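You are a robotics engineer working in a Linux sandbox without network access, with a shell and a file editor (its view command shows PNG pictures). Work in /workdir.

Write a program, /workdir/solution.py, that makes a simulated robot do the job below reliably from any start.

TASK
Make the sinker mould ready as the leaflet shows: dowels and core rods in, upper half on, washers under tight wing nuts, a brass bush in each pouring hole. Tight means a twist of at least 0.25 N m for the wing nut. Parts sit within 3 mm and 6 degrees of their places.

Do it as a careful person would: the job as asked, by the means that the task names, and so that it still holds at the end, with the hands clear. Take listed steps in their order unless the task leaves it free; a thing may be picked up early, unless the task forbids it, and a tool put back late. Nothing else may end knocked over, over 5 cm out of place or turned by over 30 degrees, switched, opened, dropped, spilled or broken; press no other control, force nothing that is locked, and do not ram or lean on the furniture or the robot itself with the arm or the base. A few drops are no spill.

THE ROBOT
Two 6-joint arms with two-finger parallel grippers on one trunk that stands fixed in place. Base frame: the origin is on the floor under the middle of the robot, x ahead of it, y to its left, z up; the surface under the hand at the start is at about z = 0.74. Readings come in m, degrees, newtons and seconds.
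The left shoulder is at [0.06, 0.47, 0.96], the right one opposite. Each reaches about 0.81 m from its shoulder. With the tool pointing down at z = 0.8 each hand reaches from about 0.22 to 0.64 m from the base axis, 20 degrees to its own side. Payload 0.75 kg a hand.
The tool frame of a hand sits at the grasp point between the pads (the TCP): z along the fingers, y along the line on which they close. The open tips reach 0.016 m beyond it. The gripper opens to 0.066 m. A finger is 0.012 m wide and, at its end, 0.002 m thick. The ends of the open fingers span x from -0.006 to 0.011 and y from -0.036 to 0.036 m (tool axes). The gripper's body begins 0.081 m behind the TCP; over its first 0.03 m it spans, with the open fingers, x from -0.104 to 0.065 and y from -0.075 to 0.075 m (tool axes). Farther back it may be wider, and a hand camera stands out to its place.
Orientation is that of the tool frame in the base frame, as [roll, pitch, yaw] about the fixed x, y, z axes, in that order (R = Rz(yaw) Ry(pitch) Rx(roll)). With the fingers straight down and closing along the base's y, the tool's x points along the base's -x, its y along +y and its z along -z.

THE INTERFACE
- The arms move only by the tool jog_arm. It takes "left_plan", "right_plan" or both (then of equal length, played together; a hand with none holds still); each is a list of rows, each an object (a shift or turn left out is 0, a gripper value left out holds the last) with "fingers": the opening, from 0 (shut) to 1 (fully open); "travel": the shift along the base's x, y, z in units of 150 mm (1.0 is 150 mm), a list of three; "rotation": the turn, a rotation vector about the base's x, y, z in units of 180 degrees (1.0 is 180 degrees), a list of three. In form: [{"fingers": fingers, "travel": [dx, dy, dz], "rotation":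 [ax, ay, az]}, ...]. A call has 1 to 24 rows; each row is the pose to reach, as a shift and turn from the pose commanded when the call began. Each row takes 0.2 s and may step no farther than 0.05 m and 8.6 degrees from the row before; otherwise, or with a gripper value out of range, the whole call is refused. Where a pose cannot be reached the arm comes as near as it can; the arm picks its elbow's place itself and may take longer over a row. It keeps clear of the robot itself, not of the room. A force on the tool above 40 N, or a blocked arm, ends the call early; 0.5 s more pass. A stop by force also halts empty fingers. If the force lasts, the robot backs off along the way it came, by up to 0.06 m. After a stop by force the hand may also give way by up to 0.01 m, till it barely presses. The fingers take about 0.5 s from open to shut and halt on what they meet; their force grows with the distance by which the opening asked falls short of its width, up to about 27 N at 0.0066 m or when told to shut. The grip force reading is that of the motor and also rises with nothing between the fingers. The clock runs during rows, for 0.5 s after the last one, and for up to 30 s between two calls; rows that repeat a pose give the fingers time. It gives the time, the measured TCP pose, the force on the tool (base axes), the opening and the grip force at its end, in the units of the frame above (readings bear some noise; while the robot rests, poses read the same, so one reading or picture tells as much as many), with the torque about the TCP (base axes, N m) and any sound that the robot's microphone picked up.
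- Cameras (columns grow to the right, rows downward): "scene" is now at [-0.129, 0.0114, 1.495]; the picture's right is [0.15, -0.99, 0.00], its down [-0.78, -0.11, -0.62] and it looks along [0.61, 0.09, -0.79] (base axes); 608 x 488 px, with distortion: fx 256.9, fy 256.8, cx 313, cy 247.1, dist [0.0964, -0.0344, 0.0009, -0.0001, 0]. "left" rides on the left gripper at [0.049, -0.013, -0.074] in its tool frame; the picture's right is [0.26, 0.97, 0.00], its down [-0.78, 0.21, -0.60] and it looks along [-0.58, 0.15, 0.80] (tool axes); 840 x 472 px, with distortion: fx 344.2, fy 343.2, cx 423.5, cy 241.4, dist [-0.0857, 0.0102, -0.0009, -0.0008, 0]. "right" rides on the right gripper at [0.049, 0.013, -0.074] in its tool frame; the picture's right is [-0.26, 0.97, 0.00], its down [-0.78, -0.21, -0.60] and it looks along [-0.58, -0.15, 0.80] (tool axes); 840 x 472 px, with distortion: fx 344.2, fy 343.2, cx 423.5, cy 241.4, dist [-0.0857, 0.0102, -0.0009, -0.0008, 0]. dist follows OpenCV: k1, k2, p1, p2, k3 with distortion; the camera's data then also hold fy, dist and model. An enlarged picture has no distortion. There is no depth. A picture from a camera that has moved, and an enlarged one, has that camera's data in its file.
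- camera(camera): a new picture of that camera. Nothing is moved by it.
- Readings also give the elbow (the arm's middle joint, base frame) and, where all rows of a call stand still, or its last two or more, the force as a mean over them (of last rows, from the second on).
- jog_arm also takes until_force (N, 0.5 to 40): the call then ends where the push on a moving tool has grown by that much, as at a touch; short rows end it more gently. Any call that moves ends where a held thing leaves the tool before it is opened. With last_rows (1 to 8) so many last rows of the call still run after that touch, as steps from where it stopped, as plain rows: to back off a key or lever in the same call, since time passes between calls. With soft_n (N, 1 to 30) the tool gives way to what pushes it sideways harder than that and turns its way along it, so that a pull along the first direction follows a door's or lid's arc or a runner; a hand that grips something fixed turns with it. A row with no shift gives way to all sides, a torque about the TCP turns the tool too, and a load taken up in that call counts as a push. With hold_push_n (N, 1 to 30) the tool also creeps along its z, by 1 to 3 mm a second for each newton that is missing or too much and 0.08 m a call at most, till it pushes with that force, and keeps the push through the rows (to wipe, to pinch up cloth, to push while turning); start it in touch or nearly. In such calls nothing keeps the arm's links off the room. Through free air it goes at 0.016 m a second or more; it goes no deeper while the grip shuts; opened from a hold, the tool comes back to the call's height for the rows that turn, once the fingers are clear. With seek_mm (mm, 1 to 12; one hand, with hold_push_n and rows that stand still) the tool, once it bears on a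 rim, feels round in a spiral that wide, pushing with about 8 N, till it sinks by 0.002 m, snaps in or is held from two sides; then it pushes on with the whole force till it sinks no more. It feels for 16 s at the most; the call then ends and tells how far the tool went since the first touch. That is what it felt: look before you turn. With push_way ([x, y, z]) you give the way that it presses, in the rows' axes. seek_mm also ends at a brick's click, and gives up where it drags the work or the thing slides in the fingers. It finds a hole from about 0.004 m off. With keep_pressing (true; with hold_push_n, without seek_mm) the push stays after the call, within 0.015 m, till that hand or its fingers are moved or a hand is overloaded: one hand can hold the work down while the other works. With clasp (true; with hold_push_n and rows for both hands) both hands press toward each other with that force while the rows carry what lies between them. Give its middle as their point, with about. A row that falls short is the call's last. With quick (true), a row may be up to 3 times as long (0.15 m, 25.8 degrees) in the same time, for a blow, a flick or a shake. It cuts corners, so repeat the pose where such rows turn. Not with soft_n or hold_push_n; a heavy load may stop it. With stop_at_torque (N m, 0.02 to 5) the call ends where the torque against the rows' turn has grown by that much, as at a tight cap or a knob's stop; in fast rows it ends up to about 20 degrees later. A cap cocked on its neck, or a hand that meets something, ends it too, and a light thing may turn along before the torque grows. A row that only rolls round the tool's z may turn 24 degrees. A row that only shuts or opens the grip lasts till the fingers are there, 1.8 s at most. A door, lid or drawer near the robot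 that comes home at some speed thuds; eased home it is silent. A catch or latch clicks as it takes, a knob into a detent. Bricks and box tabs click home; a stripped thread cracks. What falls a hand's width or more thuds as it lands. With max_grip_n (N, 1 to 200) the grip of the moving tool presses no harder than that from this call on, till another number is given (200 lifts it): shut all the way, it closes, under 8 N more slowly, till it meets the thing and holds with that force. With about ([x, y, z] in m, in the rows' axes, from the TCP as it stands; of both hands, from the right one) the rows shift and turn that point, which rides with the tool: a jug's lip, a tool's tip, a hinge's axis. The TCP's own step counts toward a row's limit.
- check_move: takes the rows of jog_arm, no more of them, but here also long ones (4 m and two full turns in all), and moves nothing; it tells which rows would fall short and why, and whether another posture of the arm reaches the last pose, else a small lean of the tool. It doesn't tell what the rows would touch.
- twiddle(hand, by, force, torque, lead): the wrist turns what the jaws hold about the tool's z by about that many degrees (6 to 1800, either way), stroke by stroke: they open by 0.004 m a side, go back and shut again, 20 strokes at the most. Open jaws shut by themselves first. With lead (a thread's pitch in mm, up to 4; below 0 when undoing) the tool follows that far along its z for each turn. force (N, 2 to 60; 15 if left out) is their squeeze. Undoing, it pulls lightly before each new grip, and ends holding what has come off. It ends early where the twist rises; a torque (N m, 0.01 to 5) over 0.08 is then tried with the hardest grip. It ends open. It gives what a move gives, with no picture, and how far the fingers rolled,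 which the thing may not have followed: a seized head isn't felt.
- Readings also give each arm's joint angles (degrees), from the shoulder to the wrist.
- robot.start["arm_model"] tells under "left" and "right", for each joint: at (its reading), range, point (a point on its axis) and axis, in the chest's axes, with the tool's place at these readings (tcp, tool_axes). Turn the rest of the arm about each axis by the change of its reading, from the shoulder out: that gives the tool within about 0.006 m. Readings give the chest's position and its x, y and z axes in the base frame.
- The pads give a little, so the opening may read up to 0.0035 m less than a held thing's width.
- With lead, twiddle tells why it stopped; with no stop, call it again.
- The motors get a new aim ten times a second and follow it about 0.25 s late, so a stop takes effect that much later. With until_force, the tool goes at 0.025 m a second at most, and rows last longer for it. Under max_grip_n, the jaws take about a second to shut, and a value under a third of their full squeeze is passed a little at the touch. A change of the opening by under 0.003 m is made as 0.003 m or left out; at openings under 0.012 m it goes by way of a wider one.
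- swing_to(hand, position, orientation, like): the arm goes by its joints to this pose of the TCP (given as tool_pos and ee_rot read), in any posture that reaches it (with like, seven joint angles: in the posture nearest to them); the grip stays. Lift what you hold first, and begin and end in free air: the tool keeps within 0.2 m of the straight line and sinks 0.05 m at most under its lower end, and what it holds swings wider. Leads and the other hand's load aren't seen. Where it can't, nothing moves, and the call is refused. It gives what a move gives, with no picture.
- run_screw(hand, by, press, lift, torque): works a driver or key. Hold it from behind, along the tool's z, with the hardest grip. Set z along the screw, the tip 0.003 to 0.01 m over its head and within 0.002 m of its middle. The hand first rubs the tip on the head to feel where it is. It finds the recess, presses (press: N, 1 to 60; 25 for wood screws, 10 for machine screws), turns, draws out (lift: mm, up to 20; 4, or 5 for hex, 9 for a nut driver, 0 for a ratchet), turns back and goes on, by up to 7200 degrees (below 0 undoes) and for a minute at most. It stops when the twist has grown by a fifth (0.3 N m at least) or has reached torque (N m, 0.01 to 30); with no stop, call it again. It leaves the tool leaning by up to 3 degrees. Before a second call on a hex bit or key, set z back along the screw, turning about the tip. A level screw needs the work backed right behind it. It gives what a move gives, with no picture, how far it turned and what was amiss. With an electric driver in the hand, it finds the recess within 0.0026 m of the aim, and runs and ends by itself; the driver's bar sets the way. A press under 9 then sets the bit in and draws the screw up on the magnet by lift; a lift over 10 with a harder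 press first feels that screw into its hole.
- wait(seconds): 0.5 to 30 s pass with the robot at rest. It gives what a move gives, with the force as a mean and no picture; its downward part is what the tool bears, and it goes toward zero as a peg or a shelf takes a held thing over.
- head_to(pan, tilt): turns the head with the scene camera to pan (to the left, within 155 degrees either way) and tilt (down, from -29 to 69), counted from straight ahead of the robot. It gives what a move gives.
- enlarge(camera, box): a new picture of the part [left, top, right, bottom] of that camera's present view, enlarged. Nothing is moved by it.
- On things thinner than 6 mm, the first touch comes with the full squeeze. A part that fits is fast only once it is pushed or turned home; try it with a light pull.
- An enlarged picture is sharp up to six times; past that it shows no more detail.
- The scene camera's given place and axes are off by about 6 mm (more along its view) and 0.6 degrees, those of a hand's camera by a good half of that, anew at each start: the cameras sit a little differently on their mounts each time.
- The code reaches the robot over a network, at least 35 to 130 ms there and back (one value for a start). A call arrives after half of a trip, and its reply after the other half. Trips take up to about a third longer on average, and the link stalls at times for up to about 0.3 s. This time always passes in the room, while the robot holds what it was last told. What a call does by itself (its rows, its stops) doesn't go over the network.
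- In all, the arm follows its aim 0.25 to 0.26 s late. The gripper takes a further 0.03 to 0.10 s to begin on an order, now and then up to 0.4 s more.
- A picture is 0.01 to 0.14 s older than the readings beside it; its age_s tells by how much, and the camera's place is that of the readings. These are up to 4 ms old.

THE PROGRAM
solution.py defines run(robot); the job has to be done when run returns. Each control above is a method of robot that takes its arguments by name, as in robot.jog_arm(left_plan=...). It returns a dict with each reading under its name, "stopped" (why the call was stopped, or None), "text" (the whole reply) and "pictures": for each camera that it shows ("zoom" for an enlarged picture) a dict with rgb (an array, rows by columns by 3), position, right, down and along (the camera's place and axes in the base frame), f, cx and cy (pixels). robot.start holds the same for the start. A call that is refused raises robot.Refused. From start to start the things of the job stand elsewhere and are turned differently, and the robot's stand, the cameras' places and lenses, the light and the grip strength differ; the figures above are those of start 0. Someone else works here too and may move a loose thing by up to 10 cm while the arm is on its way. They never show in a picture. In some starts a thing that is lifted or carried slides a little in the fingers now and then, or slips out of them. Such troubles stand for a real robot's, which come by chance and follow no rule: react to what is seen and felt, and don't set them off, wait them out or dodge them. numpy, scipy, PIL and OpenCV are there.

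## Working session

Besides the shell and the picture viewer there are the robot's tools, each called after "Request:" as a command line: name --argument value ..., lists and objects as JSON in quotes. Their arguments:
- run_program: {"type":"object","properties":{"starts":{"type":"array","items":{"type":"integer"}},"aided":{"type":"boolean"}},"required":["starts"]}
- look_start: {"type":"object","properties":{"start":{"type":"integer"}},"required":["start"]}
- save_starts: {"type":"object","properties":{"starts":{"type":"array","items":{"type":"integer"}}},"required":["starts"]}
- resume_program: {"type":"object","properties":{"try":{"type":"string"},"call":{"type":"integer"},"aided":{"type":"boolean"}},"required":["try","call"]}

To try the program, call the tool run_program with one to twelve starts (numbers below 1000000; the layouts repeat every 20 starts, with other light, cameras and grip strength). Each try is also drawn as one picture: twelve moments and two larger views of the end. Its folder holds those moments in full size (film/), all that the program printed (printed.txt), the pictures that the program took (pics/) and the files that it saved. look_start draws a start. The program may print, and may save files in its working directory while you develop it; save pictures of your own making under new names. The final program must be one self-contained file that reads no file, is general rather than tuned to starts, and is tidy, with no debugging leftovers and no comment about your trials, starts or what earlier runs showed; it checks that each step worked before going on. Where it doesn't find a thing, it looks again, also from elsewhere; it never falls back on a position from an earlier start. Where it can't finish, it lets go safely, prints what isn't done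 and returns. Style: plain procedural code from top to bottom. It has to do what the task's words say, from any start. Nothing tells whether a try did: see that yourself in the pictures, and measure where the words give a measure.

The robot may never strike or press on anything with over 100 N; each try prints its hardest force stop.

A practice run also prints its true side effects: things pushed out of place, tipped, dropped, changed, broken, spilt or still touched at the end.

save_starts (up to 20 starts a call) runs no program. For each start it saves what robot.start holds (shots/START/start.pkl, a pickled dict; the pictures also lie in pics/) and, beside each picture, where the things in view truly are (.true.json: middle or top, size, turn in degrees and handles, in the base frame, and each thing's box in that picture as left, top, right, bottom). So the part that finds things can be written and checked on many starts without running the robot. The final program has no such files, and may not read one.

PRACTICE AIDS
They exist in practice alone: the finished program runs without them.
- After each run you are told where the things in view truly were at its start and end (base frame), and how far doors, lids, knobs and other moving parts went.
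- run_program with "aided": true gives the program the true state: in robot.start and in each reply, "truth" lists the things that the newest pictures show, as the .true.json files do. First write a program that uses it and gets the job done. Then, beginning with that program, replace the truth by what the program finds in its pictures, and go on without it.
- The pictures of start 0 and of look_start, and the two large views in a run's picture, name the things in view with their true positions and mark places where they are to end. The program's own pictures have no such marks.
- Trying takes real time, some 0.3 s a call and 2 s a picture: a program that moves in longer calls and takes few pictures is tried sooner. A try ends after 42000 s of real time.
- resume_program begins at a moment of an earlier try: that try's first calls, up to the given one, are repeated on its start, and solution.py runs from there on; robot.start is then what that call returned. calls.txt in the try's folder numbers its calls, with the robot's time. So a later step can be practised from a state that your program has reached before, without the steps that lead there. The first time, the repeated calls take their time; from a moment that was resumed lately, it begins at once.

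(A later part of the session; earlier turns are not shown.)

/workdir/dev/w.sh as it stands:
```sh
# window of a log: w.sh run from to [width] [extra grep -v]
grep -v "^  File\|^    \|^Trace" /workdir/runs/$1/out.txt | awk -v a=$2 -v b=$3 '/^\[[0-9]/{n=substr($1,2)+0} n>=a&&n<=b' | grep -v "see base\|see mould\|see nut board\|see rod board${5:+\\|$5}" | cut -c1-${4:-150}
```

```bash
cd /workdir; cat src/p4_see.py
```

```text
# ---------------------------------------------------------------- edges in pictures

def camera_pose(picture):
    axes = Rotation.from_matrix(np.c_[picture["right"], picture["down"], picture["along"]]).as_matrix()
    return pose(picture["position"], axes)


def contrast(slope, level):
    """How strong a change of colour is; a change of brightness alone, as at a shadow, counts less."""
    change = slope / (level + 20)
    bright = change.mean(-1, keepdims=True)
    return np.sqrt(bright[..., 0] ** 2 + 4 * ((change - bright) ** 2).sum(-1))


def make_view(picture, camera):
    """An enlarged picture, which has no distortion, made ready for fitting."""
    image = picture["rgb"].astype(np.float32)
    view = Record(camera=camera, read=camera_pose(picture), f=picture["f"], edges=None, colours=None, screens=[],
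                  centre=np.array([picture["cx"], picture["cy"]]), size=np.array(image.shape[1::-1]),
                  smooth=cv2.GaussianBlur(image, (0, 0), 0.9), level=cv2.GaussianBlur(image, (0, 0), 5))
    few = view.smooth[::4]
    view.grain = 2 * np.median(contrast((few[:, 2:] - few[:, :-2]) / 2, view.level[::4, 1:-1]))
    return view


def project(view, points):
    """The pixels and depths of points."""
    local = apply(inverse(view.T), points)
    depth = local[..., 2:]
    return local[..., :2] / np.maximum(depth, 0.005) * view.f + view.centre, depth[..., 0]


def within(view, pixels, border):
    return (pixels > border).all(-1) & (pixels < view.size - 1 - border).all(-1)


def pixel_slopes(view, points, origin):
    """How the pixels of points change with a nudge of their body about origin."""
    x, y, z = apply(inverse(view.T), points).T
    shift = np.stack([np.c_[1 / z, 0 * z, -x / z ** 2], np.c_[0 * z, 1 / z, -y / z ** 2]], 1) * view.f @ view.T[:3, :3].T
    return np.concatenate([shift, np.cross((points - origin)[:, None], shift)], 2)


def hidden_by(form, T, points, eye, margin):
    """Which points a form at T, grown by margin, hides from the eye."""
    back = inverse(T)
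    points, eye = apply(back, points), apply(back, eye)
    rays = eye - points
    ways = unit(rays)

    def passing(middle, radius):
        to = middle - eye
        return np.flatnonzero(to @ to - (ways @ to) ** 2 < (radius + 2 * abs(margin)) ** 2)

    hidden = np.zeros(len(points), bool)
    for solid in form.solids if len(passing(form.middle, form.radius)) else ():
        near = passing(solid["middle"], solid["radius"])
        room = solid["offsets"] + margin - points[near] @ solid["normals"].T
        speed = rays[near] @ solid["normals"].T
        t = room / np.where(np.abs(speed) < 1e-9, 1e-9, speed)
        hidden[near] |= np.where(speed <= -1e-9, t, 0).max(1, initial=0) < np.where(speed > -1e-9, t, 1).min(1, initial=1)
    return hidden


def in_sight(view, points, blockers):
    pixels, depth = project(view, points)
    keep = (depth > 0.015) & within(view, pixels, 4)
    for form, T, margin in blockers:
        if keep.any():
            keep[keep] = ~hidden_by(form, T, points[keep], view.T[:3, 3], margin)
    return keep


def outline(view, form, T, blockers):
    """The edge points of a form that a view shows: their trust, places, pixels and normals in the picture."""
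    way = unit(apply(inverse(T), view.T[:3, 3]) - form.point)
    a, b = (form.n1 * way).sum(1), (form.n2 * way).sum(1)
    index = np.flatnonzero((a * b < 0) | (form.sharp & (np.maximum(a, b) > 0.12)))
    index = index[in_sight(view, apply(T, form.point[index]), [(form, T, -0.2 * MM)] + blockers)]
    n1, n2, (a, b) = form.n1[index], form.n2[index], np.where(a * b < 0, np.abs([a, b]), 1)[:, index, None]
    points = apply(T, form.point[index] + form.rounding[index, None] * (unit(b * n1 + a * n2) - n1 - n2))
    pixels = project(view, points)[0]
    along = project(view, points + 0.1 * MM * form.tangent[index] @ T[:3, :3].T)[0] - pixels
    return form.trust[index], points, pixels, unit(along[:, ::-1] * [1, -1])


def sample(image, pixels):
    pixels = pixels.astype(np.float32)
    return cv2.remap(image, pixels[..., 0], pixels[..., 1], cv2.INTER_LINEAR, borderMode=cv2.BORDER_REPLICATE)


def nearest_edges(view, pixels, normals, blur):
    """For each pixel, how far along its normal the picture has an edge within about blur, and how surely (0 to 1)."""
    reach = int(3 * blur + 1)
    line = pixels[:, None] + np.arange(-reach - 2, reach + 3)[None, :, None] * normals[:, None]
    side = 1.5 * normals[:, None, ::-1] * [1, -1]
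    colour = sum(sample(view.smooth, line + k * side) for k in (-1, 0, 1)) / 3
    strength = contrast((colour[:, 2:] - colour[:, :-2]) / 2, sample(view.level, pixels[:, None]))
    left, here, right = strength[:, :-2], strength[:, 1:-1], strength[:, 2:]
    peak = (here > left) & (here >= right)
    offset = np.arange(-reach, reach + 1) + 0.5 * (left - right) / np.minimum(left - 2 * here + right, -1e-9) * peak
    above = np.maximum(here - view.grain, 0)
    weight = peak * above / (above + 0.03) * np.exp(-offset ** 2 / (2 * blur ** 2))
    total = weight.sum(1)
    return (weight * offset).sum(1) / (total + 1e-9), total / (total + 0.15)


def edge_maps(view, blur):
    """For eight directions of the normal, how near each pixel of the halved picture is to such an edge."""
    if view.edges is None:
        small, level = cv2.pyrDown(view.smooth), cv2.pyrDown(view.level)
        du, dv = cv2.Sobel(small, -1, 1, 0) / 8, cv2.Sobel(small, -1, 0, 1) / 8
        s = np.dstack([contrast(np.cos(a) * du + np.sin(a) * dv, level) for a in np.float32(np.arange(8) * np.pi / 8)])
        s -= s.mean(-1, keepdims=True) + 0.5 * view.grain
        np.maximum(s, 0, out=s)
        view.edges = {0: (s / (s + 0.015)).astype(np.float16)}
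    level = max(1, int(round(2 * np.log2(blur))))
    if level not in view.edges:
        halves = (view.edges[0][..., k:k + 4].astype(np.float32) for k in (0, 4))
        view.edges[level] = np.dstack([cv2.GaussianBlur(half, (0, 0), 2 ** (level / 2 - 1)).astype(np.float16) for half in halves])
    return view.edges[level]


def edge_score(maps, pixels, normals, trust):
    way = np.round(np.arctan2(normals[..., 1], normals[..., 0]) / (np.pi / 8)).astype(int) % 8
    at = np.clip(np.round(pixels / 2).astype(int), 0, np.array(maps.shape[1::-1]) - 1)
    return maps[at[..., 1], at[..., 0], way] @ trust / trust.sum()


def search(view, trust, pixels, normals, slopes, spread):
    """The nudge, drawn from the covariance spread, that lays an outline best on the picture's edges."""
    dice = np.random.default_rng(0)
    pick = dice.permutation(len(pixels))[:300]
    trust, pixels, normals = trust[pick], pixels[pick].astype(np.float32), normals[pick]
    root = np.linalg.cholesky(spread + 1e-14 * np.eye(6))
    moves = (slopes[pick] @ root).astype(np.float32)
    scale = np.sqrt((moves ** 2).sum((1, 2)).mean())
    count = int(np.clip(80 * scale, 500, 3000))
    tries, width = dice.normal(size=(count, 6)) * dice.uniform(0.2, 1.3, (count, 1)), 1.0
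    while True:
        moved = pixels + np.tensordot(tries.astype(np.float32), moves, (1, 2))
        score = edge_score(edge_maps(view, max(1.5, 0.25 * width * scale)), moved, normals, trust)
        best = tries[np.argsort(-score * (1 - 0.004 * (tries ** 2).sum(1)))[:count // 100 + 10]]
        if width * scale < 2.5:
            return root @ best[0]
        width *= 0.6
        tries = np.vstack([best, np.repeat(best, 30, 0) + 0.5 * width * dice.normal(size=(30 * len(best), 6))])


def fit(view, form, T, spread, blockers, d=None):
    """Lays a form, believed at T with the covariance spread, on a view, beginning at the nudge d if one is given.

    Gives the nudge, what the edges tell of it as an information matrix and vector, the share of the outline
    that lies on edges and the outline's weight; or None where too little of the form is in sight.
    """
    trust, points, pixels, normals = outline(view, form, T if d is None else nudge(T, d), blockers)
    if trust.sum() < 10:
        return None
    if d is None:
        slopes = pixel_slopes(view, points, T[:3, 3])
        across = np.einsum("ni,nij->nj", normals, slopes)
        vague = np.sqrt(((across @ spread) * across).sum(1).mean()) > 1.8
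        d = search(view, trust, pixels, normals, slopes, spread) if vague else np.zeros(6)
    for blur in (2.6, 2, 1.5, 1.2, 1.2):
        placed = nudge(T, d)
        trust, points, pixels, normals = outline(view, form, placed, blockers)
        if trust.sum() < 8:
            return None
        offset, sure = nearest_edges(view, pixels, normals, blur)
        across = np.einsum("ni,nij->nj", normals, pixel_slopes(view, points, placed[:3, 3]))
        weighed = across.T * trust * sure / (2 * blur ** 2)
        H = weighed @ across
        g = weighed @ offset + H @ d
        d = spread @ np.linalg.solve(np.eye(6) + H @ spread, g)
    return Record(d=d, H=H, g=g, support=trust @ sure / trust.sum(), weight=trust.sum(), T=nudge(T, d))


# ---------------------------------------------------------------- the filter

def place_of(job, thing):
    """A thing's pose on the bench; one that is held is kept in the axes of its tool."""
    return tool_of(job, thing.hand) @ thing.T if thing.hand else thing.T


def believe(job, thing, T, spread, hand=None, sway=None):
    """Enters a thing at T, in doubt by spread and by the errors sway @ state of what it was placed by."""
    thing.T, thing.hand, thing.seat = T, hand, None
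    job.P[thing.slot] = job.P[:, thing.slot] = 0
    job.P[thing.slot, thing.slot] = spread
    if sway is not None:
        job.P[thing.slot] += sway @ job.P
        job.P[:, thing.slot] += job.P @ sway.T


def believe_on_base(job, thing, local, spread):
    """Enters a part at a pose and with a doubt that are given in the axes of the base."""
    T, axes, sway = job.base.T @ local, both(job.base.T[:3, :3]), np.zeros((6, len(job.P)))
    sway[:, job.base.slot] = lever(job.base.T[:3, 3], T[:3, 3])
    believe(job, thing, T, axes @ spread @ axes.T, sway=sway)


def lose(job, thing):
    """Counts a thing as missing, with a hint where to look for it first."""
    job.hints.append((thing.kind, place_of(job, thing)))
    thing.T, thing.hand, thing.sure, thing.surveyed = None, None, False, False
    carry_along(job)


def carry_along(job):
    """Keeps what is seated or on a stud with the base; a seated upper half is a piece of the mould's own model."""
    for thing in job.things:
        if thing.seat is not None:
            thing.T = None if job.base.T is None or thing.kind == "upper" else job.base.T @ thing.seat
        elif thing.stud is not None and (thing.T is None or job.base.T is None):
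            thing.T = None if job.base.T is None else raised(job.base.T @ thing.stud, 4 * MM)


def shake(job, thing, shift, angle):
    """Allows for a thing having moved by some millimetres and degrees; what is heavy stays flat on the bench."""
    flat = np.array([1, 1, 0, 0, 0, 1]) if thing.kind in FITTINGS else 1
    job.P[thing.slot, thing.slot] += doubt(shift, angle) * flat


def known(job, *kinds):
    return [thing for thing in job.things if thing.T is not None and (not kinds or thing.kind in kinds)]


def loose(job, *kinds):
    """The parts that lie somewhere but in a seat or in a hand."""
    return [thing for thing in known(job, *kinds or PARTS) if thing.seat is None and not thing.hand]


def missing(job, *kinds):
    return [thing for thing in job.things if thing.T is None and thing.seat is None and (not kinds or thing.kind in kinds)]


def fingers_of(job, hand):
    half = job.arms[hand].opening / 2
    return [Record(kind=kind, T=pose(side * half * EY), hand=hand, slot=None)
            for kind, side in (("finger -", -1), ("finger +", 1))]


def aim_view(job, view):
    """Sets a view's pose to where its camera truly is."""
    if view.camera == "scene":
        view.T = nudge(view.read, job.error[SCENE])
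    else:
        view.T = tool_of(job, view.camera) @ nudge(job.arms[view.camera].mount, job.error[MOUNT[view.camera]])


def relative_sway(job, view, thing):
    """How errors of the state nudge a thing against the camera of a view."""
    point = place_of(job, thing)[:3, 3]
    M = tool_sway(job, thing.hand, point) if thing.hand else np.zeros((6, len(job.P)))
    if thing.slot:
        M[:, thing.slot] = both(tool_of(job, thing.hand)[:3, :3]) if thing.hand else np.eye(6)
    if view.camera == "scene":
        M[:, SCENE] = -lever(view.T[:3, 3], point)
    else:
        M -= tool_sway(job, view.camera, point)
        M[:, MOUNT[view.camera]] = -lever(view.T[:3, 3], point) @ both(tool_of(job, view.camera)[:3, :3])
    if thing.kind in ROUND:
        axis = place_of(job, thing)[:3, 2]
        M[3:] -= np.outer(axis, axis @ M[3:])
    return M


def learn(job, M, spread, H, g):
    """Takes in information (H, g) about the nudge M @ state, whose covariance before it was spread."""
    gain = job.P @ M.T @ np.linalg.inv(np.eye(6) + H @ spread)
    change = gain @ g
    job.P -= gain @ H @ M @ job.P
    job.P = (job.P + job.P.T) / 2
    job.error += change[:FIRST_THING]
    for thing in known(job):
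        thing.T = nudge(thing.T, change[thing.slot])
    carry_along(job)


def blockers_for(job, view, thing):
    fingers = fingers_of(job, view.camera) if view.camera in HANDS else []
    others = [other for other in known(job) + fingers if other is not thing and (other.slot or other.kind != thing.kind)]
    return view.screens + [(FORMS[other.kind], place_of(job, other), (-0.2 if other.kind in LARGE else 0.7) * MM)
                           for other in others]


def model_doubt(view, thing, T):
    """What a wire model's own faults and a blurred outline leave open, however many edges agree."""
    radius = FORMS[thing.kind].radius
    ray = T[:3, 3] - view.T[:3, 3]
    spread = doubt(0.12, 0.15 / (radius / MM) / DEG)
    spread[:3, :3] += np.outer(ray, ray) * ((1.5 if thing.kind == "nut" else 0.22) * MM / radius) ** 2
    return spread


def sight(job, view, thing, d=None, least=None):
    """Fits a thing in a view, and learns from it if the fit has the least support asked or else is borne out."""
    aim_view(job, view)
    T, M = place_of(job, thing), relative_sway(job, view, thing)
    spread = M @ job.P @ M.T + model_doubt(view, thing, T)
    blockers = blockers_for(job, view, thing)
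    found = fit(view, FORMS[thing.kind], T, spread, blockers, d)
    if found:
        found.good = found.support > least if least else borne_out(job, view, thing, found, blockers)
        found.good &= not wrong_way_up(view, thing, found.T)
        if found.good:
            learn(job, M, spread, found.H, found.g)
    return found


def rough_shift(job, view, anchor):
    """The nudge of the anchor by which all that is well known falls on the edges of a badly aimed view."""
    aim_view(job, view)
    sure = [thing for thing in known(job) if not thing.hand]
    lines = [outline(view, FORMS[thing.kind], thing.T, blockers_for(job, view, thing)) for thing in sure]
    trust, points, pixels, normals = (np.concatenate(column) for column in zip(*lines))
    M = relative_sway(job, view, anchor)
    return search(view, trust, pixels, normals, pixel_slopes(view, points, anchor.T[:3, 3]), M @ job.P @ M.T)


def hand_view(job, hand):
    return make_view(job.robot.enlarge(camera=hand, box=[120, 0, 720, 337])["pictures"]["zoom"], hand)


def large_in(job, view, besides=None):
    """The large things in a hand's view with the weights of their outlines, the weightiest first."""
    note_posture(job, view.camera, view.read @ inverse(job.arms[view.camera].mount))
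    aim_view(job, view)
    things = [thing for thing in known(job, *LARGE) if not thing.hand and thing is not besides]
    weights = [outline(view, FORMS[thing.kind], thing.T, [])[0].sum() for thing in things]
    return [(things[i], weights[i]) for i in np.argsort(weights)[::-1] if weights[i] > 30]


def study(job, view, besides=None, rough=False):
    """Learns from the fingers and the large things in a hand's view, and gives the fits of the latter."""
    things = large_in(job, view, besides)
    if job.arms[view.camera].held is None:
        for finger in fingers_of(job, view.camera):
            sight(job, view, finger)
    fits = [sight(job, view, thing, rough_shift(job, view, thing) if rough and not rank else None)
            for rank, (thing, _) in enumerate(things)]
    return [found for found in fits if found]


def look(job, hand, besides=None):
    view = hand_view(job, hand)
    study(job, view, besides)
    return view


def follow_up(job, view, thing, slight, great):
    """Finds a thing again that may have moved slightly or, if that fits poorly, more (millimetres and degrees)."""
    for moved, least in ((slight, 0.7), (great, None)):
        shake(job, thing, *moved)
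        found = sight(job, view, thing, least=least)
        if found and found.good:
            return found
    return None
```

```bash
cd /workdir; cat src/p5_find.py; cat dev/mk.sh dev/e6.py dev/mocks.sh; wc -l dev/trace.py dev/aid.py
```

```text
# ---------------------------------------------------------------- finding things

# Hues as the logarithms of red and blue over green, counted from the bench's own green.
COLOURS = ("bench", "wood", "dim", "grey", "dark", "orange", "brass", "gaudy", "taken")
BENCH, WOOD, DIM, GREY, DARK, ORANGE, BRASS, GAUDY, TAKEN = range(len(COLOURS))
HUES = {"bench": [(0, 0)], "wood": [(0.38, -0.18), (0.43, -0.28)], "grey": [(0.13, 0.07), (0.22, 0.11)],
        "orange": [(0.6, -0.4), (0.72, -0.65)], "brass": [(0.3, -0.7), (0.47, -0.68), (0.6, -1), (0.7, -1.5)],
        "gaudy": [(1.2, 0), (-0.4, 0.7)]}
# How well each colour of a pixel speaks for a face of the given colour. Dim is shadow, or metal that mirrors the ground.
LIKENESS = {"wood": (-1, 1, 0, -0.3, -0.2, 0, 0, 0, 0),
            "grey": (-1, -0.6, 0.25, 1, 0.3, -1, -1, 0, -0.5),
            "dark": (-1, -1, 0.35, 0.1, 1, -1, -1, -1, -0.5),
            "orange": (-1, -0.7, -0.5, -1, -0.5, 1, -0.3, 0, -0.5),
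            "brass": (-1, -0.8, -0.4, -1, -0.2, -0.2, 1, -1, -0.5),
            "red": (0, 0, 0, -3, 0, 0, 0, 8, 0)}
# The ways a thing may lie, as its turn about x in degrees.
RESTS = {"rod": (90,), "bush": (0, 180, 90, 50, 115), "dowel": (0, 90), "nut": (90, 0, 180)}
# The solids of a fitting on which a part may lie.
FLOORS = {"nut board": (0,), "rod board": (0,), "base": (0, 1, 2), "mould": (0, 1, -2)}


def colours_of(job, view):
    """The index in COLOURS of each pixel."""
    if view.colours is None:
        logs = np.log(view.smooth + 4)
        if view.camera not in job.green:
            few = logs[::8, ::8].reshape(-1, 3)
            few = few[few[:, 1] > 3.7]
            redness = few[:, 0] - few[:, 1]
            job.green[view.camera] = np.median(few[redness < np.percentile(redness, 8) + 0.06], 0)
        logs -= job.green[view.camera]
        red, blue = logs[..., 0] - logs[..., 1], logs[..., 2] - logs[..., 1]
        nearest, view.colours = np.full(red.shape, np.inf, np.float32), np.zeros(red.shape, np.uint8)
        for name, hues in HUES.items():
            for r, b in hues:
                distance = (red - r) ** 2 + (blue - b) ** 2
                view.colours[distance < nearest] = COLOURS.index(name)
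                nearest = np.minimum(nearest, distance)
        stride = 4 if view.camera == "scene" else 8
        few = cv2.medianBlur(view.smooth[::stride, ::stride, 1].astype(np.uint8), 17)
        shade = np.log((view.smooth[..., 1] + 4) / (cv2.resize(few, tuple(view.size)) + np.float32(4)))
        ground, level = view.colours <= WOOD, logs[..., 1]
        view.colours[ground & (shade < -0.28)] = DIM
        view.colours[ground & (shade < -0.7) & (level < -0.7) | (view.colours == GREY) & (level < -0.45)] = DARK
    return view.colours


def paint(canvas, pixels, value):
    cv2.fillConvexPoly(canvas, cv2.convexHull(np.round(pixels * 16).astype(np.int32)), value, shift=4)


def blank(view, canvas, form, T, value):
    """Paints over a form in a picture of the view's size."""
    for solid in form.solids:
        pixels, depth = project(view, apply(T, solid["corners"]))
        if depth.min() > 0.005:
            paint(canvas, pixels, value)


def faces_of(form):
    return list(dict.fromkeys(solid["colour"] for solid in form.solids if solid["colour"]))


def silhouette(view, form, T, stride):
    """A mask for each of the form's colours and one for a ring round it, and their corner in the thinned picture."""
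    pixels = project(view, apply(T, form.corners))[0] / stride
    corner = np.floor(pixels.min(0)).astype(int) - 4
    canvas = np.zeros(np.ceil(pixels.max(0) - corner + 5).astype(int)[::-1], np.uint8)
    faces = faces_of(form)
    for solid in form.solids:
        if solid["colour"]:
            paint(canvas, project(view, apply(T, solid["corners"]))[0] / stride - corner, faces.index(solid["colour"]) + 1)
    ring = cv2.dilate(canvas, np.ones((9, 9))) > cv2.dilate(canvas, np.ones((3, 3))) * 9
    return np.dstack([canvas == i + 1 for i in range(len(faces))] + [ring]).astype(np.float32), corner


def likeness_table(form):
    """For each colour of a pixel, what it counts in each mask of a silhouette."""
    rows = [LIKENESS[face] for face in faces_of(form)]
    return np.array(rows + [-1.0 * (np.array(rows[0]) == 1)], np.float32).T


def cut(image, corner, size, fill):
    return cv2.warpAffine(image, np.c_[np.eye(2), -corner], tuple(size), flags=cv2.INTER_NEAREST, borderValue=fill)


def colour_match(job, view, form, T, blockers):
    """How well the colours of what is in sight of a form are right, from -1 to 1."""
    if project(view, apply(T, form.corners))[1].min() < 0.02:
        return 0
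    masks, corner = silhouette(view, form, T, 1)
    size = np.array(masks.shape[1::-1])
    window = Record(T=view.T, f=view.f, centre=view.centre - corner)
    patch = cut(colours_of(job, view), corner, size, 255)
    for other, place, _ in blockers:
        if other in (FORMS["finger -"], FORMS["finger +"]):
            blank(window, patch, other, place, 255)
    seen = patch < 255
    return (masks[seen][:, :-1] * likeness_table(form)[patch[seen], :-1]).sum() / (masks[seen][:, :-1].sum() + 20)


def wrong_way_up(view, thing, T):
    """Whether a close view of a bush's end belies it: the funnel is darker than its rim, and the shoulder is not."""
    facing = unit(view.T[:3, 3] - T[:3, 3]) @ T[:3, 2]
    if thing.kind != "bush" or thing.hand or view.camera == "scene" or abs(facing) < 0.7:
        return False
    rings = np.array([oval(0, 0, 11.2 if facing > 0 else -3.4, radius) for radius in (8, 10.2)]) * MM
    inside, rim = np.median(sample(view.smooth, project(view, apply(T, rings))[0])[..., 1], 1)
    return (inside < 0.8 * rim) != (facing > 0)


def borne_out(job, view, thing, found, blockers):
    """Whether a fit is to be believed; where the edges of a small part far away leave that open, its colour decides."""
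    if found.support > 0.62 or thing.kind not in PARTS or thing.kind in LARGE:
        return found.support > 0.42
    return view.camera == "scene" and found.support > 0.42 and colour_match(job, view, FORMS[thing.kind], found.T, blockers) > 0.2


def point_at(view, pixel, height):
    """The point of a pixel's ray at the given height."""
    ray = view.T[:3, :3] @ np.r_[(pixel - view.centre) / view.f, 1]
    return view.T[:3, 3] + ray * (height - view.T[2, 3]) / min(ray[2], -0.05)


def floor_under(job, point_over):
    """The height of the bench, a board or a step of the mould under a point, which may depend on that height."""
    floor = TABLE
    for thing in known(job, *FITTINGS):
        for index in FLOORS[thing.kind]:
            corners = FORMS[thing.kind].solids[index]["corners"]
            low, high = corners.min(0), corners.max(0)
            local = (point_over(TABLE + high[2]) - thing.T[:3, 3]) @ thing.T[:3, :2]
            if (local > low[:2]).all() and (local < high[:2]).all():
                floor = max(floor, TABLE + high[2])
    return floor


def lies_on_mould(job, thing):
    return job.base.T is not None and (np.abs(apply(inverse(job.base.T), thing.T[:3, 3])[:2]) < (0.135, 0.06)).all()


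def settle(job, nut):
    """A nut shows its distance badly; one that is seen about standing or lying on the ground is taken to do so."""
    up, slot = nut.T[:3, 2], np.eye(len(job.P))[nut.slot]
    stands = up[2] > 0.7
    rest = pose(nut.T[:3, 3], turn(np.cross(up, EZ if stands else unit(up * [1, 1, 0]))) @ nut.T[:3, :3])
    rest[2, 3] = floor_under(job, lambda _: nut.T[:3, 3]) + (10 if stands else 7.8) * MM
    d, tilting = gap(rest, nut.T), unit(np.cross(up, EZ))
    if abs(d[2]) < 4 * MM and np.linalg.norm(d[3:]) < 10 * DEG:
        H = np.diag([0, 0, 1 / (0.3 * MM) ** 2, 0, 0, 0])
        H[3:, 3:] = (np.diag([1, 1, 0]) if stands else np.outer(tilting, tilting)) / DEG ** 2
        learn(job, slot, job.P[nut.slot, nut.slot], H, H @ d)


def standing(job, view, kind, pixel, R):
    """The pose with the turn R and its origin on the ray of a pixel at which a thing stands on what is under it."""
    height = -(FORMS[kind].corners @ R[2]).min()
    floor = TABLE if kind in FITTINGS else floor_under(job, lambda level: point_at(view, pixel, level + height))
    return pose(point_at(view, pixel, floor + height), R)


def rests_of(kind, most):
    """The turns in which a thing may lie, with up to so many headings for each way."""
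    return [(spin(2, yaw) @ spin(0, rest * DEG))[:3, :3] for rest in RESTS.get(kind, (0,))
            for yaw in np.linspace(0, 2 * np.pi, 1 if kind in ROUND and rest % 180 == 0 else most, endpoint=False)]


def guesses(job, view, colours, kind, pixel):
    """The poses near a pixel that explain the colours best, each unlike the others, with their scores."""
    form, table = FORMS[kind], likeness_table(FORMS[kind])
    radius = form.radius * view.f / project(view, point_at(view, pixel, TABLE + 0.02))[1]
    stride = max(1, round(radius / 28))
    at, found = np.round(pixel / stride).astype(int), []
    colours = np.ascontiguousarray(colours[::stride, ::stride])
    for R in rests_of(kind, min(72, int(1600 * form.radius))):
        masks, corner = silhouette(view, form, standing(job, view, kind, pixel, R), stride)
        size = np.array(masks.shape[1::-1])
        scores = cv2.matchTemplate(table[cut(colours, at - size + 1, 2 * size - 1, TAKEN)], masks, cv2.TM_CCORR)
        _, score, _, shift = cv2.minMaxLoc(scores * masks[::-1, ::-1].max(-1))
        T = standing(job, view, kind, pixel + (at - size + 1 + shift - corner) * stride, R)
        found.append((score, score / masks[..., :-1].sum(), T))
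    kept = []
    found.sort(key=lambda guess: -guess[0])
    for score, share, T in found:
        if share > 0.15 and score > 0.6 * found[0][0]:
            if all(np.linalg.norm(gap(T, other)[3:]) > 0.6 for _, other in kept):
                kept.append((score, T))
    return [(score / kept[0][0], T) for score, T in kept[:5 if view.camera == "scene" else 12]]


def first_doubt(view, kind, T):
    """What is open about a guess: mostly how high along its ray it lies and how it leans."""
    if kind in FITTINGS:
        return doubt(np.array([6, 6, 0.01]), np.array([0.01, 0.01, 3]))
    ray = unit(T[:3, 3] - view.T[:3, 3])
    spread = doubt(*{"upper": (4, np.array([5, 5, 3])), "rod": (2, np.array([12, 12, 5]))}.get(kind, (1.5, 8)))
    spread[:3, :3] += np.outer(ray, ray) * (6 * MM) ** 2
    if kind == "rod":
        spread = lever(apply(T, [0, 0, -29 * MM]), T[:3, 3]) @ spread @ lever(apply(T, [0, 0, -29 * MM]), T[:3, 3]).T
    return spread


def fitted_guesses(job, view, colours, thing, pixel):
    """The fits of a thing near a pixel."""
    form, blockers, fits = FORMS[thing.kind], blockers_for(job, view, thing), []
    for share, T in guesses(job, view, colours, thing.kind, pixel):
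        spread = first_doubt(view, thing.kind, T)
        found = fit(view, form, T, spread, blockers)
        if found:
            found.match = colour_match(job, view, form, found.T, blockers)
            found.worth = found.support + 0.5 * share + 0.3 * found.match - 0.005 * found.d @ np.linalg.solve(spread, found.d)
            found.ground = ground_share(view, colours, form, found.T)
            found.kind, found.guess, found.spread = thing.kind, T, spread
            fits.append(found)
    return sorted(fits, key=lambda found: -found.worth)


def take_guess(job, view, thing, found):
    """Enters a fresh find in the filter, tied to the camera that saw it."""
    thing.T = found.guess
    sway = -relative_sway(job, view, thing)
    sway[:, thing.slot] = sway[[2, 3, 4] if thing.kind in FITTINGS else [2]] = 0
    believe(job, thing, found.guess, found.spread, sway=sway)
    sight(job, view, thing, found.d, least=0.4)
    carry_along(job)


def free_colours(job, view, besides=None):
    """The colours of a view with the fingers and the known things but the boards painted over.

    Orange and brass stay on the mould, which has neither.
    """
    colours = colours_of(job, view).copy()
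    small, large = np.zeros((2, *colours.shape), np.uint8)
    for thing in known(job) + (fingers_of(job, view.camera) if view.camera in HANDS else []):
        if thing is not besides and thing.kind not in BOARDS and (not thing.hand or thing.hand == view.camera):
            blank(view, large if thing.kind in LARGE else small, FORMS[thing.kind], place_of(job, thing), 1)
    large[(colours == ORANGE) | (colours == BRASS)] = 0
    colours[cv2.dilate(small | large, np.ones((3, 3))) > 0] = TAKEN
    return colours


def blobs(job, view, colours, kind, count):
    """The pixels where the colour of a kind stands out most from bench and boards, at about its size."""
    form = FORMS[kind]
    size = min(form.solids[0]["radius"], np.sort(np.ptp(form.solids[0]["corners"], axis=0))[1] * 0.8)
    size *= 0.6 * view.f / project(view, point_at(view, view.size / 2, TABLE))[1]
    stride = max(1, int(size / 3))

    def mean(image, width):
        small = cv2.blur(image.astype(np.float32), (stride, stride))[::stride, ::stride]
        return cv2.GaussianBlur(small, (0, 0), width * size / stride)

    key = np.maximum(likeness_table(form)[:, :2 if kind == job.base.kind else 1].max(1), 0)[colours]
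    level = mean(key, 1) - mean(key, 2.5)
    ground = mean(colours <= DIM, 2.5) / (mean(colours != TAKEN, 2.5) - mean(key == 1, 2.5) * (kind in ("rod", "upper")) + 0.01)
    peaks = np.argwhere((level == cv2.dilate(level, np.ones((7, 7)))) & (level > 0.06) & (ground > (0.65 if kind == "rod" else 0.45)))
    pixels = []
    for peak in peaks[np.argsort(-level[tuple(peaks.T)])]:
        pixel = peak[::-1] * float(stride)
        x, y, _ = point_at(view, pixel, TABLE + 0.01)
        if job.front - 0.005 < x < 0.74 and abs(y) < 0.68 and all(np.linalg.norm(pixel - other) > (3.5 if kind == "rod" else 2) * size for other in pixels):
            pixels.append(pixel)
    return pixels[:count]


def ground_share(view, colours, form, T):
    """The share of bench and board in the picture just round a form."""
    masks, corner = silhouette(view, form, T, 2)
    patch = cut(colours[::2, ::2], corner, masks.shape[1::-1], TAKEN)[masks[..., -1] > 0]
    return ((patch <= DIM).sum() + 10) / ((patch != TAKEN).sum() + 10)


def convincing(found):
    return found.support > 0.45 and found.match > 0.25 and found.ground > 0.5


def discover(job, view):
    """Finds in a view the things whose place is not known, large ones first."""
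    for kinds in ((job.base.kind,), BOARDS, ("upper",), ("rod", "bush"), ("washer", "nut", "dowel")):
        wanted = {kind: missing(job, kind) for kind in kinds if missing(job, kind)}
        if not wanted:
            continue
        aim_view(job, view)
        colours = free_colours(job, view)
        fits = [found for kind, things in wanted.items()
                for pixel in blobs(job, view, colours, kind, len(things) + (2 if kind in FITTINGS else 7))
                for found in fitted_guesses(job, view, colours, things[0], pixel)[:1]]
        for found in sorted(fits, key=lambda found: -found.support - 0.3 * found.match):
            taken = [thing.T[:3, 3] for thing in known(job, *kinds) if not thing.hand]
            taken += [point for kind, point in job.mistakes if kind == found.kind]
            alone = all(np.linalg.norm(found.T[:3, 3] - point) > (0.1 if found.kind in FITTINGS else 0.015) for point in taken)
            if wanted[found.kind] and alone and convincing(found):
                take_guess(job, view, wanted[found.kind].pop(), found)


def second_opinion(job, view, thing, found):
    """How well the scene camera's last view bears out a fit from another view."""
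    ray, spread = unit(found.T[:3, 3] - view.T[:3, 3]), doubt(1, 3)
    spread[:3, :3] += np.outer(ray, ray) * (3 * MM) ** 2
    aim_view(job, job.scene)
    blockers = blockers_for(job, job.scene, thing)
    other = fit(job.scene, FORMS[thing.kind], found.T, spread, blockers)
    return other.support + 0.5 * colour_match(job, job.scene, FORMS[thing.kind], other.T, blockers) if other else 0.6


def unrest(job, heights, thing, T):
    """How many millimetres a part at T would be off resting on the ground, with a tenth for each degree of an odd lean."""
    points = apply(T, FORMS[thing.kind].point)
    sunk = floor_under(job, lambda _: points[points[:, 2].argmin()]) - points[:, 2].min()
    afloat = (points[:, 2] - heights[cells_of(points)]).min()
    lean = abs((angle_between(T[:3, 2], EZ) / DEG + 45) % 90 - 45)
    return np.clip(max(sunk, afloat) / MM - 2, 0, 6) + 0.1 * np.clip(lean - 8, 0, 15)


def unexplained(job, view, thing):
    """A mask of the pixels of a hand's view that are not on the outline of anything known but the given thing."""
    mask = np.ones(view.size[::-1], np.float32)
    for other in known(job) + fingers_of(job, view.camera):
        if other is not thing:
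            _, _, pixels, normals = outline(view, FORMS[other.kind], place_of(job, other), blockers_for(job, view, other))
            for pixel, along in zip(pixels, 9 * normals[:, ::-1] * [1, -1]):
                cv2.line(mask, np.int32(pixel - along), np.int32(pixel + along), 0, 5)
    return mask


def guesses_by_edges(job, view, mask, thing):
    """The poses within some centimetres of a part's believed place that lay its outline best on the edges in a mask."""
    edge_maps(view, 1)
    maps = edge_maps(Record(edges={0: view.edges[0] * cv2.pyrDown(mask)[..., None] ** 4}), 4)
    shifts, found = np.array(list(product(np.arange(-12, 13, 3) * MM, repeat=2))), []
    spots = thing.T[:3, 3] + np.array(list(product((-0.024, 0, 0.024), (-0.024, 0, 0.024), [0])))
    for pixel, R in product(project(view, spots)[0], rests_of(thing.kind, 24)):
        T = standing(job, view, thing.kind, pixel, R)
        trust, points, pixels, normals = outline(view, FORMS[thing.kind], T, [])
        if within(view, pixel, 40) and trust.sum() > 20:
            moves = pixel_slopes(view, points, T[:3, 3])[..., :2]
            scores = edge_score(maps, pixels + np.tensordot(shifts, moves, (1, 2)), normals, trust)
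            found.append((scores.max(), standing(job, view, thing.kind, pixel + moves.mean(0) @ shifts[scores.argmax()], R)))
    return [T for _, T in sorted(found, key=lambda guess: -guess[0])[:40]]


def fits_by_edges(job, view, thing):
    """The fits of a part that explain edges which nothing else does; on the mould, its colour does not stand out."""
    form, blockers, mask, fits = FORMS[thing.kind], blockers_for(job, view, thing), unexplained(job, view, thing), []
    for T in guesses_by_edges(job, view, mask, thing):
        spread = doubt(np.array([2, 2, 1.5]), np.array([4, 4, 8]))
        found = fit(view, form, T, spread, blockers)
        if found:
            trust, _, pixels, normals = outline(view, form, found.T, blockers)
            fresh = trust * sample(mask, pixels[None])[0]
            share = fresh @ nearest_edges(view, pixels, normals, 1.2)[1] / (0.7 * fresh.sum() + 0.3 * outline(view, form, found.T, [])[0].sum())
            found.worth, found.guess, found.spread = 0.4 + 2 * share, T, spread
            fits += [found] * int(share > (0.53 if thing.kind == "nut" else 0.62))
    return fits


def identify(job, view, thing):
    """Settles from a close view how a part lies at or near its believed place; tells whether it is there."""
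    aim_view(job, view)
    colours, place = free_colours(job, view, thing), thing.T[:3, 3]
    pixels = [project(view, place)[0]] + blobs(job, view, colours, thing.kind, 2)
    fits = [found for pixel in pixels if np.linalg.norm(point_at(view, pixel, place[2]) - place) < 0.06
            for found in fitted_guesses(job, view, colours, thing, pixel) if convincing(found) and found.support > 0.55]
    if lies_on_mould(job, thing) and thing.kind not in ("rod", "bush"):
        fits += fits_by_edges(job, view, thing)
    heights = room_of(job, thing).tips
    for found in fits:
        found.worth -= 3 * np.linalg.norm(found.T[:3, 3] - place) + 0.05 * unrest(job, heights, thing, found.T)
        found.worth -= 0.3 * wrong_way_up(view, thing, found.T)
        found.worth += 0.6 * second_opinion(job, view, thing, found) if thing.surveyed else 0
    if fits:
        take_guess(job, view, thing, max(fits, key=lambda found: found.worth))
    if fits and thing.surveyed:
        sight(job, job.scene, thing)
    return bool(fits)


def scene_picture(job, point):
    """The sharpest picture that the scene camera gives round a point."""
    middle = project(job.wide, np.array(point))[0]
    return job.robot.enlarge(camera="scene", box=[*(middle - (51, 41)), *(middle + (51, 41))])["pictures"]["zoom"]


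def glance(job, point):
    """The scene camera's view of a point with the hands where they are."""
    view = make_view(scene_picture(job, point), "scene")
    for hand in HANDS:
        view.screens.append((FORMS["gripper"], tool_of(job, hand), 0))
        view.screens += [(FORMS[finger.kind], place_of(job, finger), 2 * MM) for finger in fingers_of(job, hand)]
    return view


def scene_view(job):
    """Joins enlarged pictures of the scene camera into one sharp view of the whole bench."""
    plain = job.robot.camera(camera="scene")["pictures"]["scene"]
    wide = job.wide = Record(T=camera_pose(plain), f=plain["f"], centre=np.array([plain["cx"], plain["cy"]]))
    tiles = [scene_picture(job, (x, y, TABLE)) for x in (0.37, 0.6) for y in (0.52, 0.26, 0, -0.26, -0.52)]
    f = tiles[-1]["f"]
    frame = project(wide, np.array([(0.21, 0.7, TABLE), (0.21, -0.7, TABLE), (0.85, 0, TABLE)]))[0]
    frame = (frame - wide.centre) * f / wide.f
    centre = -frame.min(0)
    image = np.zeros((*np.ptp(frame, axis=0).astype(int)[::-1], 3), np.uint8)
    for tile in [plain] + tiles:
        k = f / tile["f"]
        warp = np.c_[k * np.eye(2), centre - k * np.array([tile["cx"], tile["cy"]])]
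        cv2.warpAffine(tile["rgb"], warp, image.shape[1::-1], image, cv2.INTER_LINEAR, cv2.BORDER_TRANSPARENT)
    return make_view(dict(plain, rgb=image, f=f, cx=centre[0], cy=centre[1]), "scene")
cd /workdir; if [ "$1" = e0 ]; then cat src/p[1-9]_*.py dev/aid.py > solution.py; else cat src/p[1-9]_*.py dev/aid.py dev/trace.py dev/$1.py dev/logwrap.py > solution.py; fi; python3 dev/undef.py
MOST_IDLE=4
cd /workdir/dev; (python3 mock.py 0 3 1 22 24 25 26 27 28 9 2>&1 | cut -c1-330 > /tmp/m1 & python3 mock.py 10 11 32 33 34 15 36 37 18 39 2>&1 | cut -c1-330 > /tmp/m2; wait); cat /tmp/m1 /tmp/m2 | grep -v "mould is ready" | sed -E 's/ cpu [0-9]+ sim [0-9]+//; s/([a-z][lr])[0-9]+\([0-9]+\/([0-9]+)\)/\1\2/g'
  90 dev/trace.py
  30 dev/aid.py
 120 total
```

```bash
cd /workdir; bash dev/w.sh 041_start126 440 480 200; cat dev/trace.py | head -95
```

```text
[440]   see dowel  0.75 w40 [0.0, 0.2, -0.0, -0.6, 0.2, 0.0] err[-6.0, -1.9, -0.0] tilt 1/0
[440] SEATED dowel#3 [0.2, 0.2, -0.0] 0.6
[442]   see rod  0.81 w95 [-0.6, 0.9, 0.8, 0.1, 0.2, 0.1] err[-6.3, -1.4, 0.8] tilt 90/1
[442] SEATED rod#7 [0.1, 1.1, 0.8] 0.3
[442]   see rod  0.72 w118 [0.9, -1.4, 3.6, -0.3, -0.3, -0.2] err[-7.6, -1.0, 2.6] tilt 90/2
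[442] SEATED rod#9 [-0.3, -1.7, 3.6] 0.5
[442]   see rod  0.74 w71 [0.5, -0.6, 0.4, -0.3, -0.5, -0.3] err[-6.7, -1.5, 0.4] tilt 91/1
[442] SEATED rod#5 [-0.1, -0.8, 0.4] 0.6
[442]   see rod  0.76 w110 [0.4, -0.5, 0.7, 0.9, -0.4, -0.3] err[-7.5, -1.6, 0.7] tilt 90/1
[442] SEATED rod#8 [-0.0, -0.6, 0.7] 0.5
[442]   see rod  0.78 w71 [0.5, -0.3, 0.4, 1.1, -0.3, -0.4] err[-6.1, -1.7, 0.4] tilt 89/1
[442] SEATED rod#6 [0.1, -0.5, 0.4] 0.7
[442] PICK upper#10 [548.0, -226.9, 760.9] up [0.0, -0.0, 1.0] right grip 3 cost 3.3/2.1
[445]   see upper  0.85 w177 [0.6, 0.1, -0.0, 0.3, 0.2, 0.0] err[-6.5, -1.9, 0.8] tilt 0/0
[447]   see upper  0.85 w182 [0.0, -0.0, -0.3, -0.1, -0.2, 0.0] err[-6.5, -2.0, 0.6] tilt 0/0
[448]   jaws 62.0 -> 61.6 N 0.1
[454]   jaws 0.0 -> 52.0 N 20.8
[456]   see upper held 0.84 w157 [0.4, -0.0, -0.2, 1.2, 0.1, 0.0] err[-6.1, -1.5, 0.3] tilt 2/2
[456] INSERT [0.0, 18.0, 40.0]
!! the right arm stopped: stopped in row 19 (right hand): the force on the tool passed its limit at 40 N (the readings are from after the stop); the commanded pose is now the measured one
[459] CLEAR
!! the right arm stopped: stopped in row 12 (right hand): the arm was blocked; the commanded pose is now the measured one
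!! the right arm stopped: stopped in row 14 (right hand): the arm was blocked; the commanded pose is now the measured one
!! the right arm stopped: stopped in row 12 (right hand): the force on the tool passed its limit at 40 N (the readings are from after the stop); the commanded pose is now the measured one
!! the right arm stopped: stopped in row 8 (right hand): the force on the tool passed its limit at 40 N (the readings are from after the stop); the commanded pose is now the measured one
!! the right arm stopped: stopped in row 7 (right hand): the force on the tool passed its limit at 40 N (the readings are from after the stop); the commanded pose is now the measured one
[464] CLEAR
!! the right arm stopped: stopped in row 8 (right hand): the force on the tool passed its limit at 40 N (the readings are from after the stop); the commanded pose is now the measured one
!! the right arm stopped: stopped in row 8 (right hand): the force on the tool passed its limit at 40 N (the readings are from after the stop); the commanded pose is now the measured one
!! the right arm stopped: stopped in row 7 (right hand): the force on the tool passed its limit at 40 N (the readings are from after the stop); the commanded pose is now the measured one
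!! the right arm stopped: stopped in row 8 (right hand): the force on the tool passed its limit at 40 N (the readings are from after the stop); the commanded pose is now the measured one
!! the right arm stopped: stopped in row 7 (right hand): the force on the tool passed its limit at 40 N (the readings are from after the stop); the commanded pose is now the measured one
[469] CLEAR
!! the right arm stopped: stopped in row 5 (right hand): the force on the tool passed its limit at 40 N (the readings are from after the stop); the commanded pose is now the measured one
[473]   see upper held 0.80 w157 [0.0, 0.0, 0.0, -0.1, -0.0, 0.0] err[-6.1, -1.1, -0.0] tilt 16/16
[473] SET DOWN [550.0, -230.0, 760.0] [0. 0. 1.] q [ 20.  51.  65.  18.  62. -77.]
[477]   see upper held 0.82 w157 [0.0, -0.0, -0.0, 0.0, 0.0, -0.0] err[-6.6, -2.0, 0.6] tilt 1/1

# ---- tracing
PEND=[]; TRUTH=[]
def flush(job):
    while PEND: v,n=PEND.pop(); overlay(job,v,f'v{n}')
def wrap(name):
    def deco(f):
        old=globals()[name]; globals()[name]=lambda *a,**k: f(old,*a,**k)
    return deco
def P(job,*a): print(f'[{_n(job)}]',*a)
def mm(v): return np.round(np.asarray(v)*1e3,1).tolist()
def ck(job): flush(job); save(job,f'c{_n(job)}')
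def terr(job,th):
    if th.T is None: return ''
    L=job.robot._log; T=place_of(job,th); tr=next((e[2]['truth'] for e in L[::-1] if 'truth' in e[2]),[])
    c=[(np.array(t['centre'])-(th.kind in('base','mould'))*.03*EZ,t['tilt']) for t in tr if NAMES.get(t['name'])==th.kind.replace('mould','base')]
    if not c: return f'tilt {angle_between(T[:3,2],EZ)/DEG:.0f}'
    p,tilt=min(c,key=lambda x:np.linalg.norm(x[0]-T[:3,3]))
    return f'err{mm(T[:3,3]-p)} tilt {angle_between(T[:3,2],EZ)/DEG:.0f}/{tilt:.0f}'
def nm(job,th): return f'{th.kind}#{job.things.index(th)}'
@wrap('look')
def _(old,job,hand,*a):
    flush(job); v=old(job,hand,*a); PEND.append((v,_n(job))); return v
@wrap('calibrate')
def _(old,job): old(job); P(job,'CALIBRATED',[(t.kind,terr(job,t)) for t in known(job,'base','upper')],(job.error[ZEROS['left']]/DEG).round(1),(job.error[ZEROS['right']]/DEG).round(1))
@wrap('glance')
def _(old,job,p):
    flush(job); v=old(job,p); PEND.append((v,_n(job))); return v
@wrap('send')
def _(old,job,*a,**k): flush(job); return old(job,*a,**k)
@wrap('swing')
def _(old,job,*a,**k): flush(job); return old(job,*a,**k)
@wrap('follow_up')
def _(old,job,view,th,*a):
    T0=th.T; f=old(job,view,th,*a)
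    P(job,'  see',th.kind,'held' if th.hand else '',f'{f.support:.2f} w{f.weight:.0f}' if f else 'NOT SEEN',np.round(gap(th.T,T0)*U6,1).tolist(),terr(job,th)); return f
@wrap('inspect')
def _(old,job,th):
    T0=th.T; old(job,th); P(job,'inspect' if th.sure else '!inspect',nm(job,th),th.sure,mm(T0[:3,3]),mm((th.T-T0)[:3,3]) if th.T is not None else None,terr(job,th))
@wrap('discover')
def _(old,job,view):
    m=missing(job); old(job,view)
    if m and len(m)<20: P(job,'discover',view.camera,[(nm(job,t),mm(t.T[:3,3])) if t.T is not None else nm(job,t) for t in m])
    elif m: P(job,'discover first, missing',[nm(job,t) for t in missing(job)])
@wrap('survey')
def _(old,job):
    ck(job); s=[t for t in loose(job) if t.sure]; old(job); import resource as R_; P(job,'SURVEY doubts',[nm(job,t) for t in s if not t.sure],'rss',R_.getrusage(R_.RUSAGE_SELF).ru_maxrss>>10); overlay(job,job.scene,f'v{_n(job)}')
@wrap('pick_up')
def _(old,job,m,route):
    P(job,'PICK',nm(job,m.thing),mm(m.thing.T[:3,3]),'up',m.thing.T[2,:3].round(2).tolist(),m.hand,'grip',[g is m.grip for g in GRIPS[m.thing.kind]].index(True),f'cost {m.cost:.1f}/{m.effort:.1f}')
    return old(job,m,route)
@wrap('set_jaws')
def _(old,job,hand,o): old(job,hand,o); P(job,'  jaws',round(o*1e3,1),'->',round(job.arms[hand].opening*1e3,1),'N',job.robot._log[-1][2][hand+'_finger_force'])
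@wrap('misfit')
def _(old,job,th,goal):
    r=old(job,th,goal); P(job,'  misfit',mm(r),'F',job.arms[th.hand].force if th.hand else ''); return r
@wrap('set_down')
def _(old,job,hand,route,i,turned):
    goal=route.places[i]@turned
    P(job,'SET DOWN',mm(goal[:3,3]),goal[2,:3].round(1),'q',(readings_for(job,hand,goal@inverse(job.arms[hand].held.T))[0]/DEG).round()); return old(job,hand,route,i,turned)
@wrap('insert')
def _(old,job,hand,seat): P(job,'INSERT',mm(seat[:3,3])); return old(job,hand,seat)
@wrap('note_seat')
def _(old,job,th,seats):
    L=inverse(job.base.T)@th.T; seat=min(seats,key=lambda s:np.linalg.norm((s-L)[:3,3]))
    r=old(job,th,seats)
    if np.linalg.norm((L-seat)[:3,3])<.015 and th.sure: P(job,'SEATED' if r else '!UNSEATED',nm(job,th),np.round(gap(L,seat)*U6,1)[:3].tolist(),round(angle_between(L[:3,2],seat[:3,2])/DEG,1)); return r
@wrap('move_part')
def _(old,job,*a): ck(job); return old(job,*a)
@wrap('run_down')
def _(old,job,*a): ck(job); return old(job,*a)
@wrap('clear_hands')
def _(old,job): ck(job); P(job,'CLEAR'); return old(job)
@wrap('forget')
def _(old,job): print('!FORGET') if hasattr(job,'P') else 0; return old(job)
@wrap('on_stud')
def _(old,job,hand,nut,**k):
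    y=yaw_of(nut.T); r=old(job,hand,nut,**k); P(job,'  on stud %.1f yaw %.0f (%.0f)'%(r/MM,yaw_of(nut.T)/DEG,y/DEG),terr(job,nut)); return r
@wrap('tighten')
def _(old,job,hand):
    n=len(job.robot._log); r=old(job,hand); P(job,'TIGHTEN',r,[e[2][hand+'_moment'][2] for e in job.robot._log[n:]]); return r
@wrap('drag')
def _(old,job,s):
    ck(job); P(job,'DRAG',s.hand,s.end,len(s.states),'tool z',s.grip[:3,2].round(2),'to',s.states[-1]*[1e3,1e3,1/DEG]); old(job,s)
    P(job,'  base at',mm(job.base.T[:2,3]),round(yaw_of(job.base.T)/DEG,1))
class Trouble(Exception):
    def __str__(s): return '!! '+s.args[0]
@wrap('has_caught')
def _(old,job,hand):
    T=tool_of(job,hand); F=job.arms[hand].force; r=old(job,hand); P(job,'CAUGHT' if r else '!NOT CAUGHT',mm((tool_of(job,hand)-T)[:3,3]),F,job.arms[hand].force); return r
```

```bash
cd /workdir; python3 dev/rd.py 041_start126 right 453 474 | cut -c1-240; cat dev/rd.py
```

```text
453 swi 0 [ 554 -229  777] z [-0.01 -0.23 -0.97] reach 0.575 F [11  7 -1] o61.6 
454 jog 1 [ 554 -229  776] z [-0.02 -0.23 -0.97] reach 0.574 F [6 4 0] o52.0 
455 jog 10 [ 555 -231  820] z [-0.04 -0.26 -0.96] reach 0.584 F [ -1   0 -11] o52.0 
457 jog 20 [ 530 -145  818] z [ 0.06 -0.15 -0.99] reach 0.583 F [17 13 -8] o52.0 
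458 jog 20 [480 -54 820] z [ 0.11 -0.02 -0.99] reach 0.582 F [  3   2 -11] o52.0 
459 jog 20 [429  20 824] z [ 0.12  0.13 -0.98] reach 0.582 F [ 4  5 -1] o52.0 stopped in row 19 (r
460 jog 14 [428  14 845] z [ 0.1   0.09 -0.99] reach 0.587 F [ 2  6 -1] o52.0 stopped in row 12 (r
461 jog 14 [423   8 883] z [ 0.07  0.05 -1.  ] reach 0.596 F [ 5  8 -1] o52.0 stopped in row 14 (r
462 jog 12 [419   2 911] z [ 0.05  0.03 -1.  ] reach 0.601 F [ 1  2 -2] o52.0 stopped in row 12 (r
463 jog 8 [416  -2 907] z [ 0.04  0.01 -1.  ] reach 0.600 F [-12 -15  -9] o52.0 stopped in row 8 (ri
464 jog 8 [416  -4 908] z [ 0.04  0.   -1.  ] reach 0.600 F [ 2  3 -1] o52.0 stopped in row 7 (ri
465 jog 8 [413  -8 906] z [ 0.02 -0.02 -1.  ] reach 0.600 F [ 7 10 -2] o52.0 stopped in row 8 (ri
466 jog 8 [411 -11 917] z [ 0.02 -0.03 -1.  ] reach 0.601 F [ 6  7 -1] o52.0 stopped in row 8 (ri
467 jog 7 [408 -16 912] z [ 0.   -0.05 -1.  ] reach 0.600 F [-5 -8 -5] o52.0 stopped in row 7 (ri
468 jog 8 [406 -18 919] z [-0.   -0.06 -1.  ] reach 0.601 F [ 3  4 -2] o52.0 stopped in row 8 (ri
469 jog 7 [403 -23 923] z [-0.01 -0.08 -1.  ] reach 0.600 F [-13 -17  -9] o52.0 stopped in row 7 (ri
470 jog 5 [401 -25 928] z [-0.02 -0.08 -1.  ] reach 0.600 F [-1 -2 -3] o52.0 stopped in row 5 (ri
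471 jog 5 [401 -27 949] z [ 0.   -0.06 -1.  ] reach 0.599 F [18 23  0] o52.0 
472 swi 0 [401 -27 948] z [ 0.   -0.06 -1.  ] reach 0.599 F [ 3  5 -7] o52.0 
474 jog 20 [ 511 -134  858] z [-0.09  0.14 -0.99] reach 0.569 F [21 14 -6] o52.0 
import sys,pickle; sys.path.insert(0,'/workdir')
from solution import *
# rd.py run hand a b : readings
L=pickle.load(open(f'/workdir/runs/{sys.argv[1]}/log.pkl','rb')); h=sys.argv[2]
for n in range(int(sys.argv[3]),int(sys.argv[4])+1):
    k,a,r=L[n]
    if h+'_tool_pos' in r and (h+'_plan' in a or a.get('hand')==h):
        T=read_pose(r,h); q,re=joints_for(h,T)
        print(n,k[:3],len(a.get(h+'_plan',[])),(T[:3,3]*1e3).round().astype(int),'z',T[:3,2].round(2),'reach %.3f'%re,'F',np.round(r[h+'_wrist_force']).astype(int),'o%.1f'%(r[h+'_opening']*1e3),(r['stopped'] or '')[:20])
```

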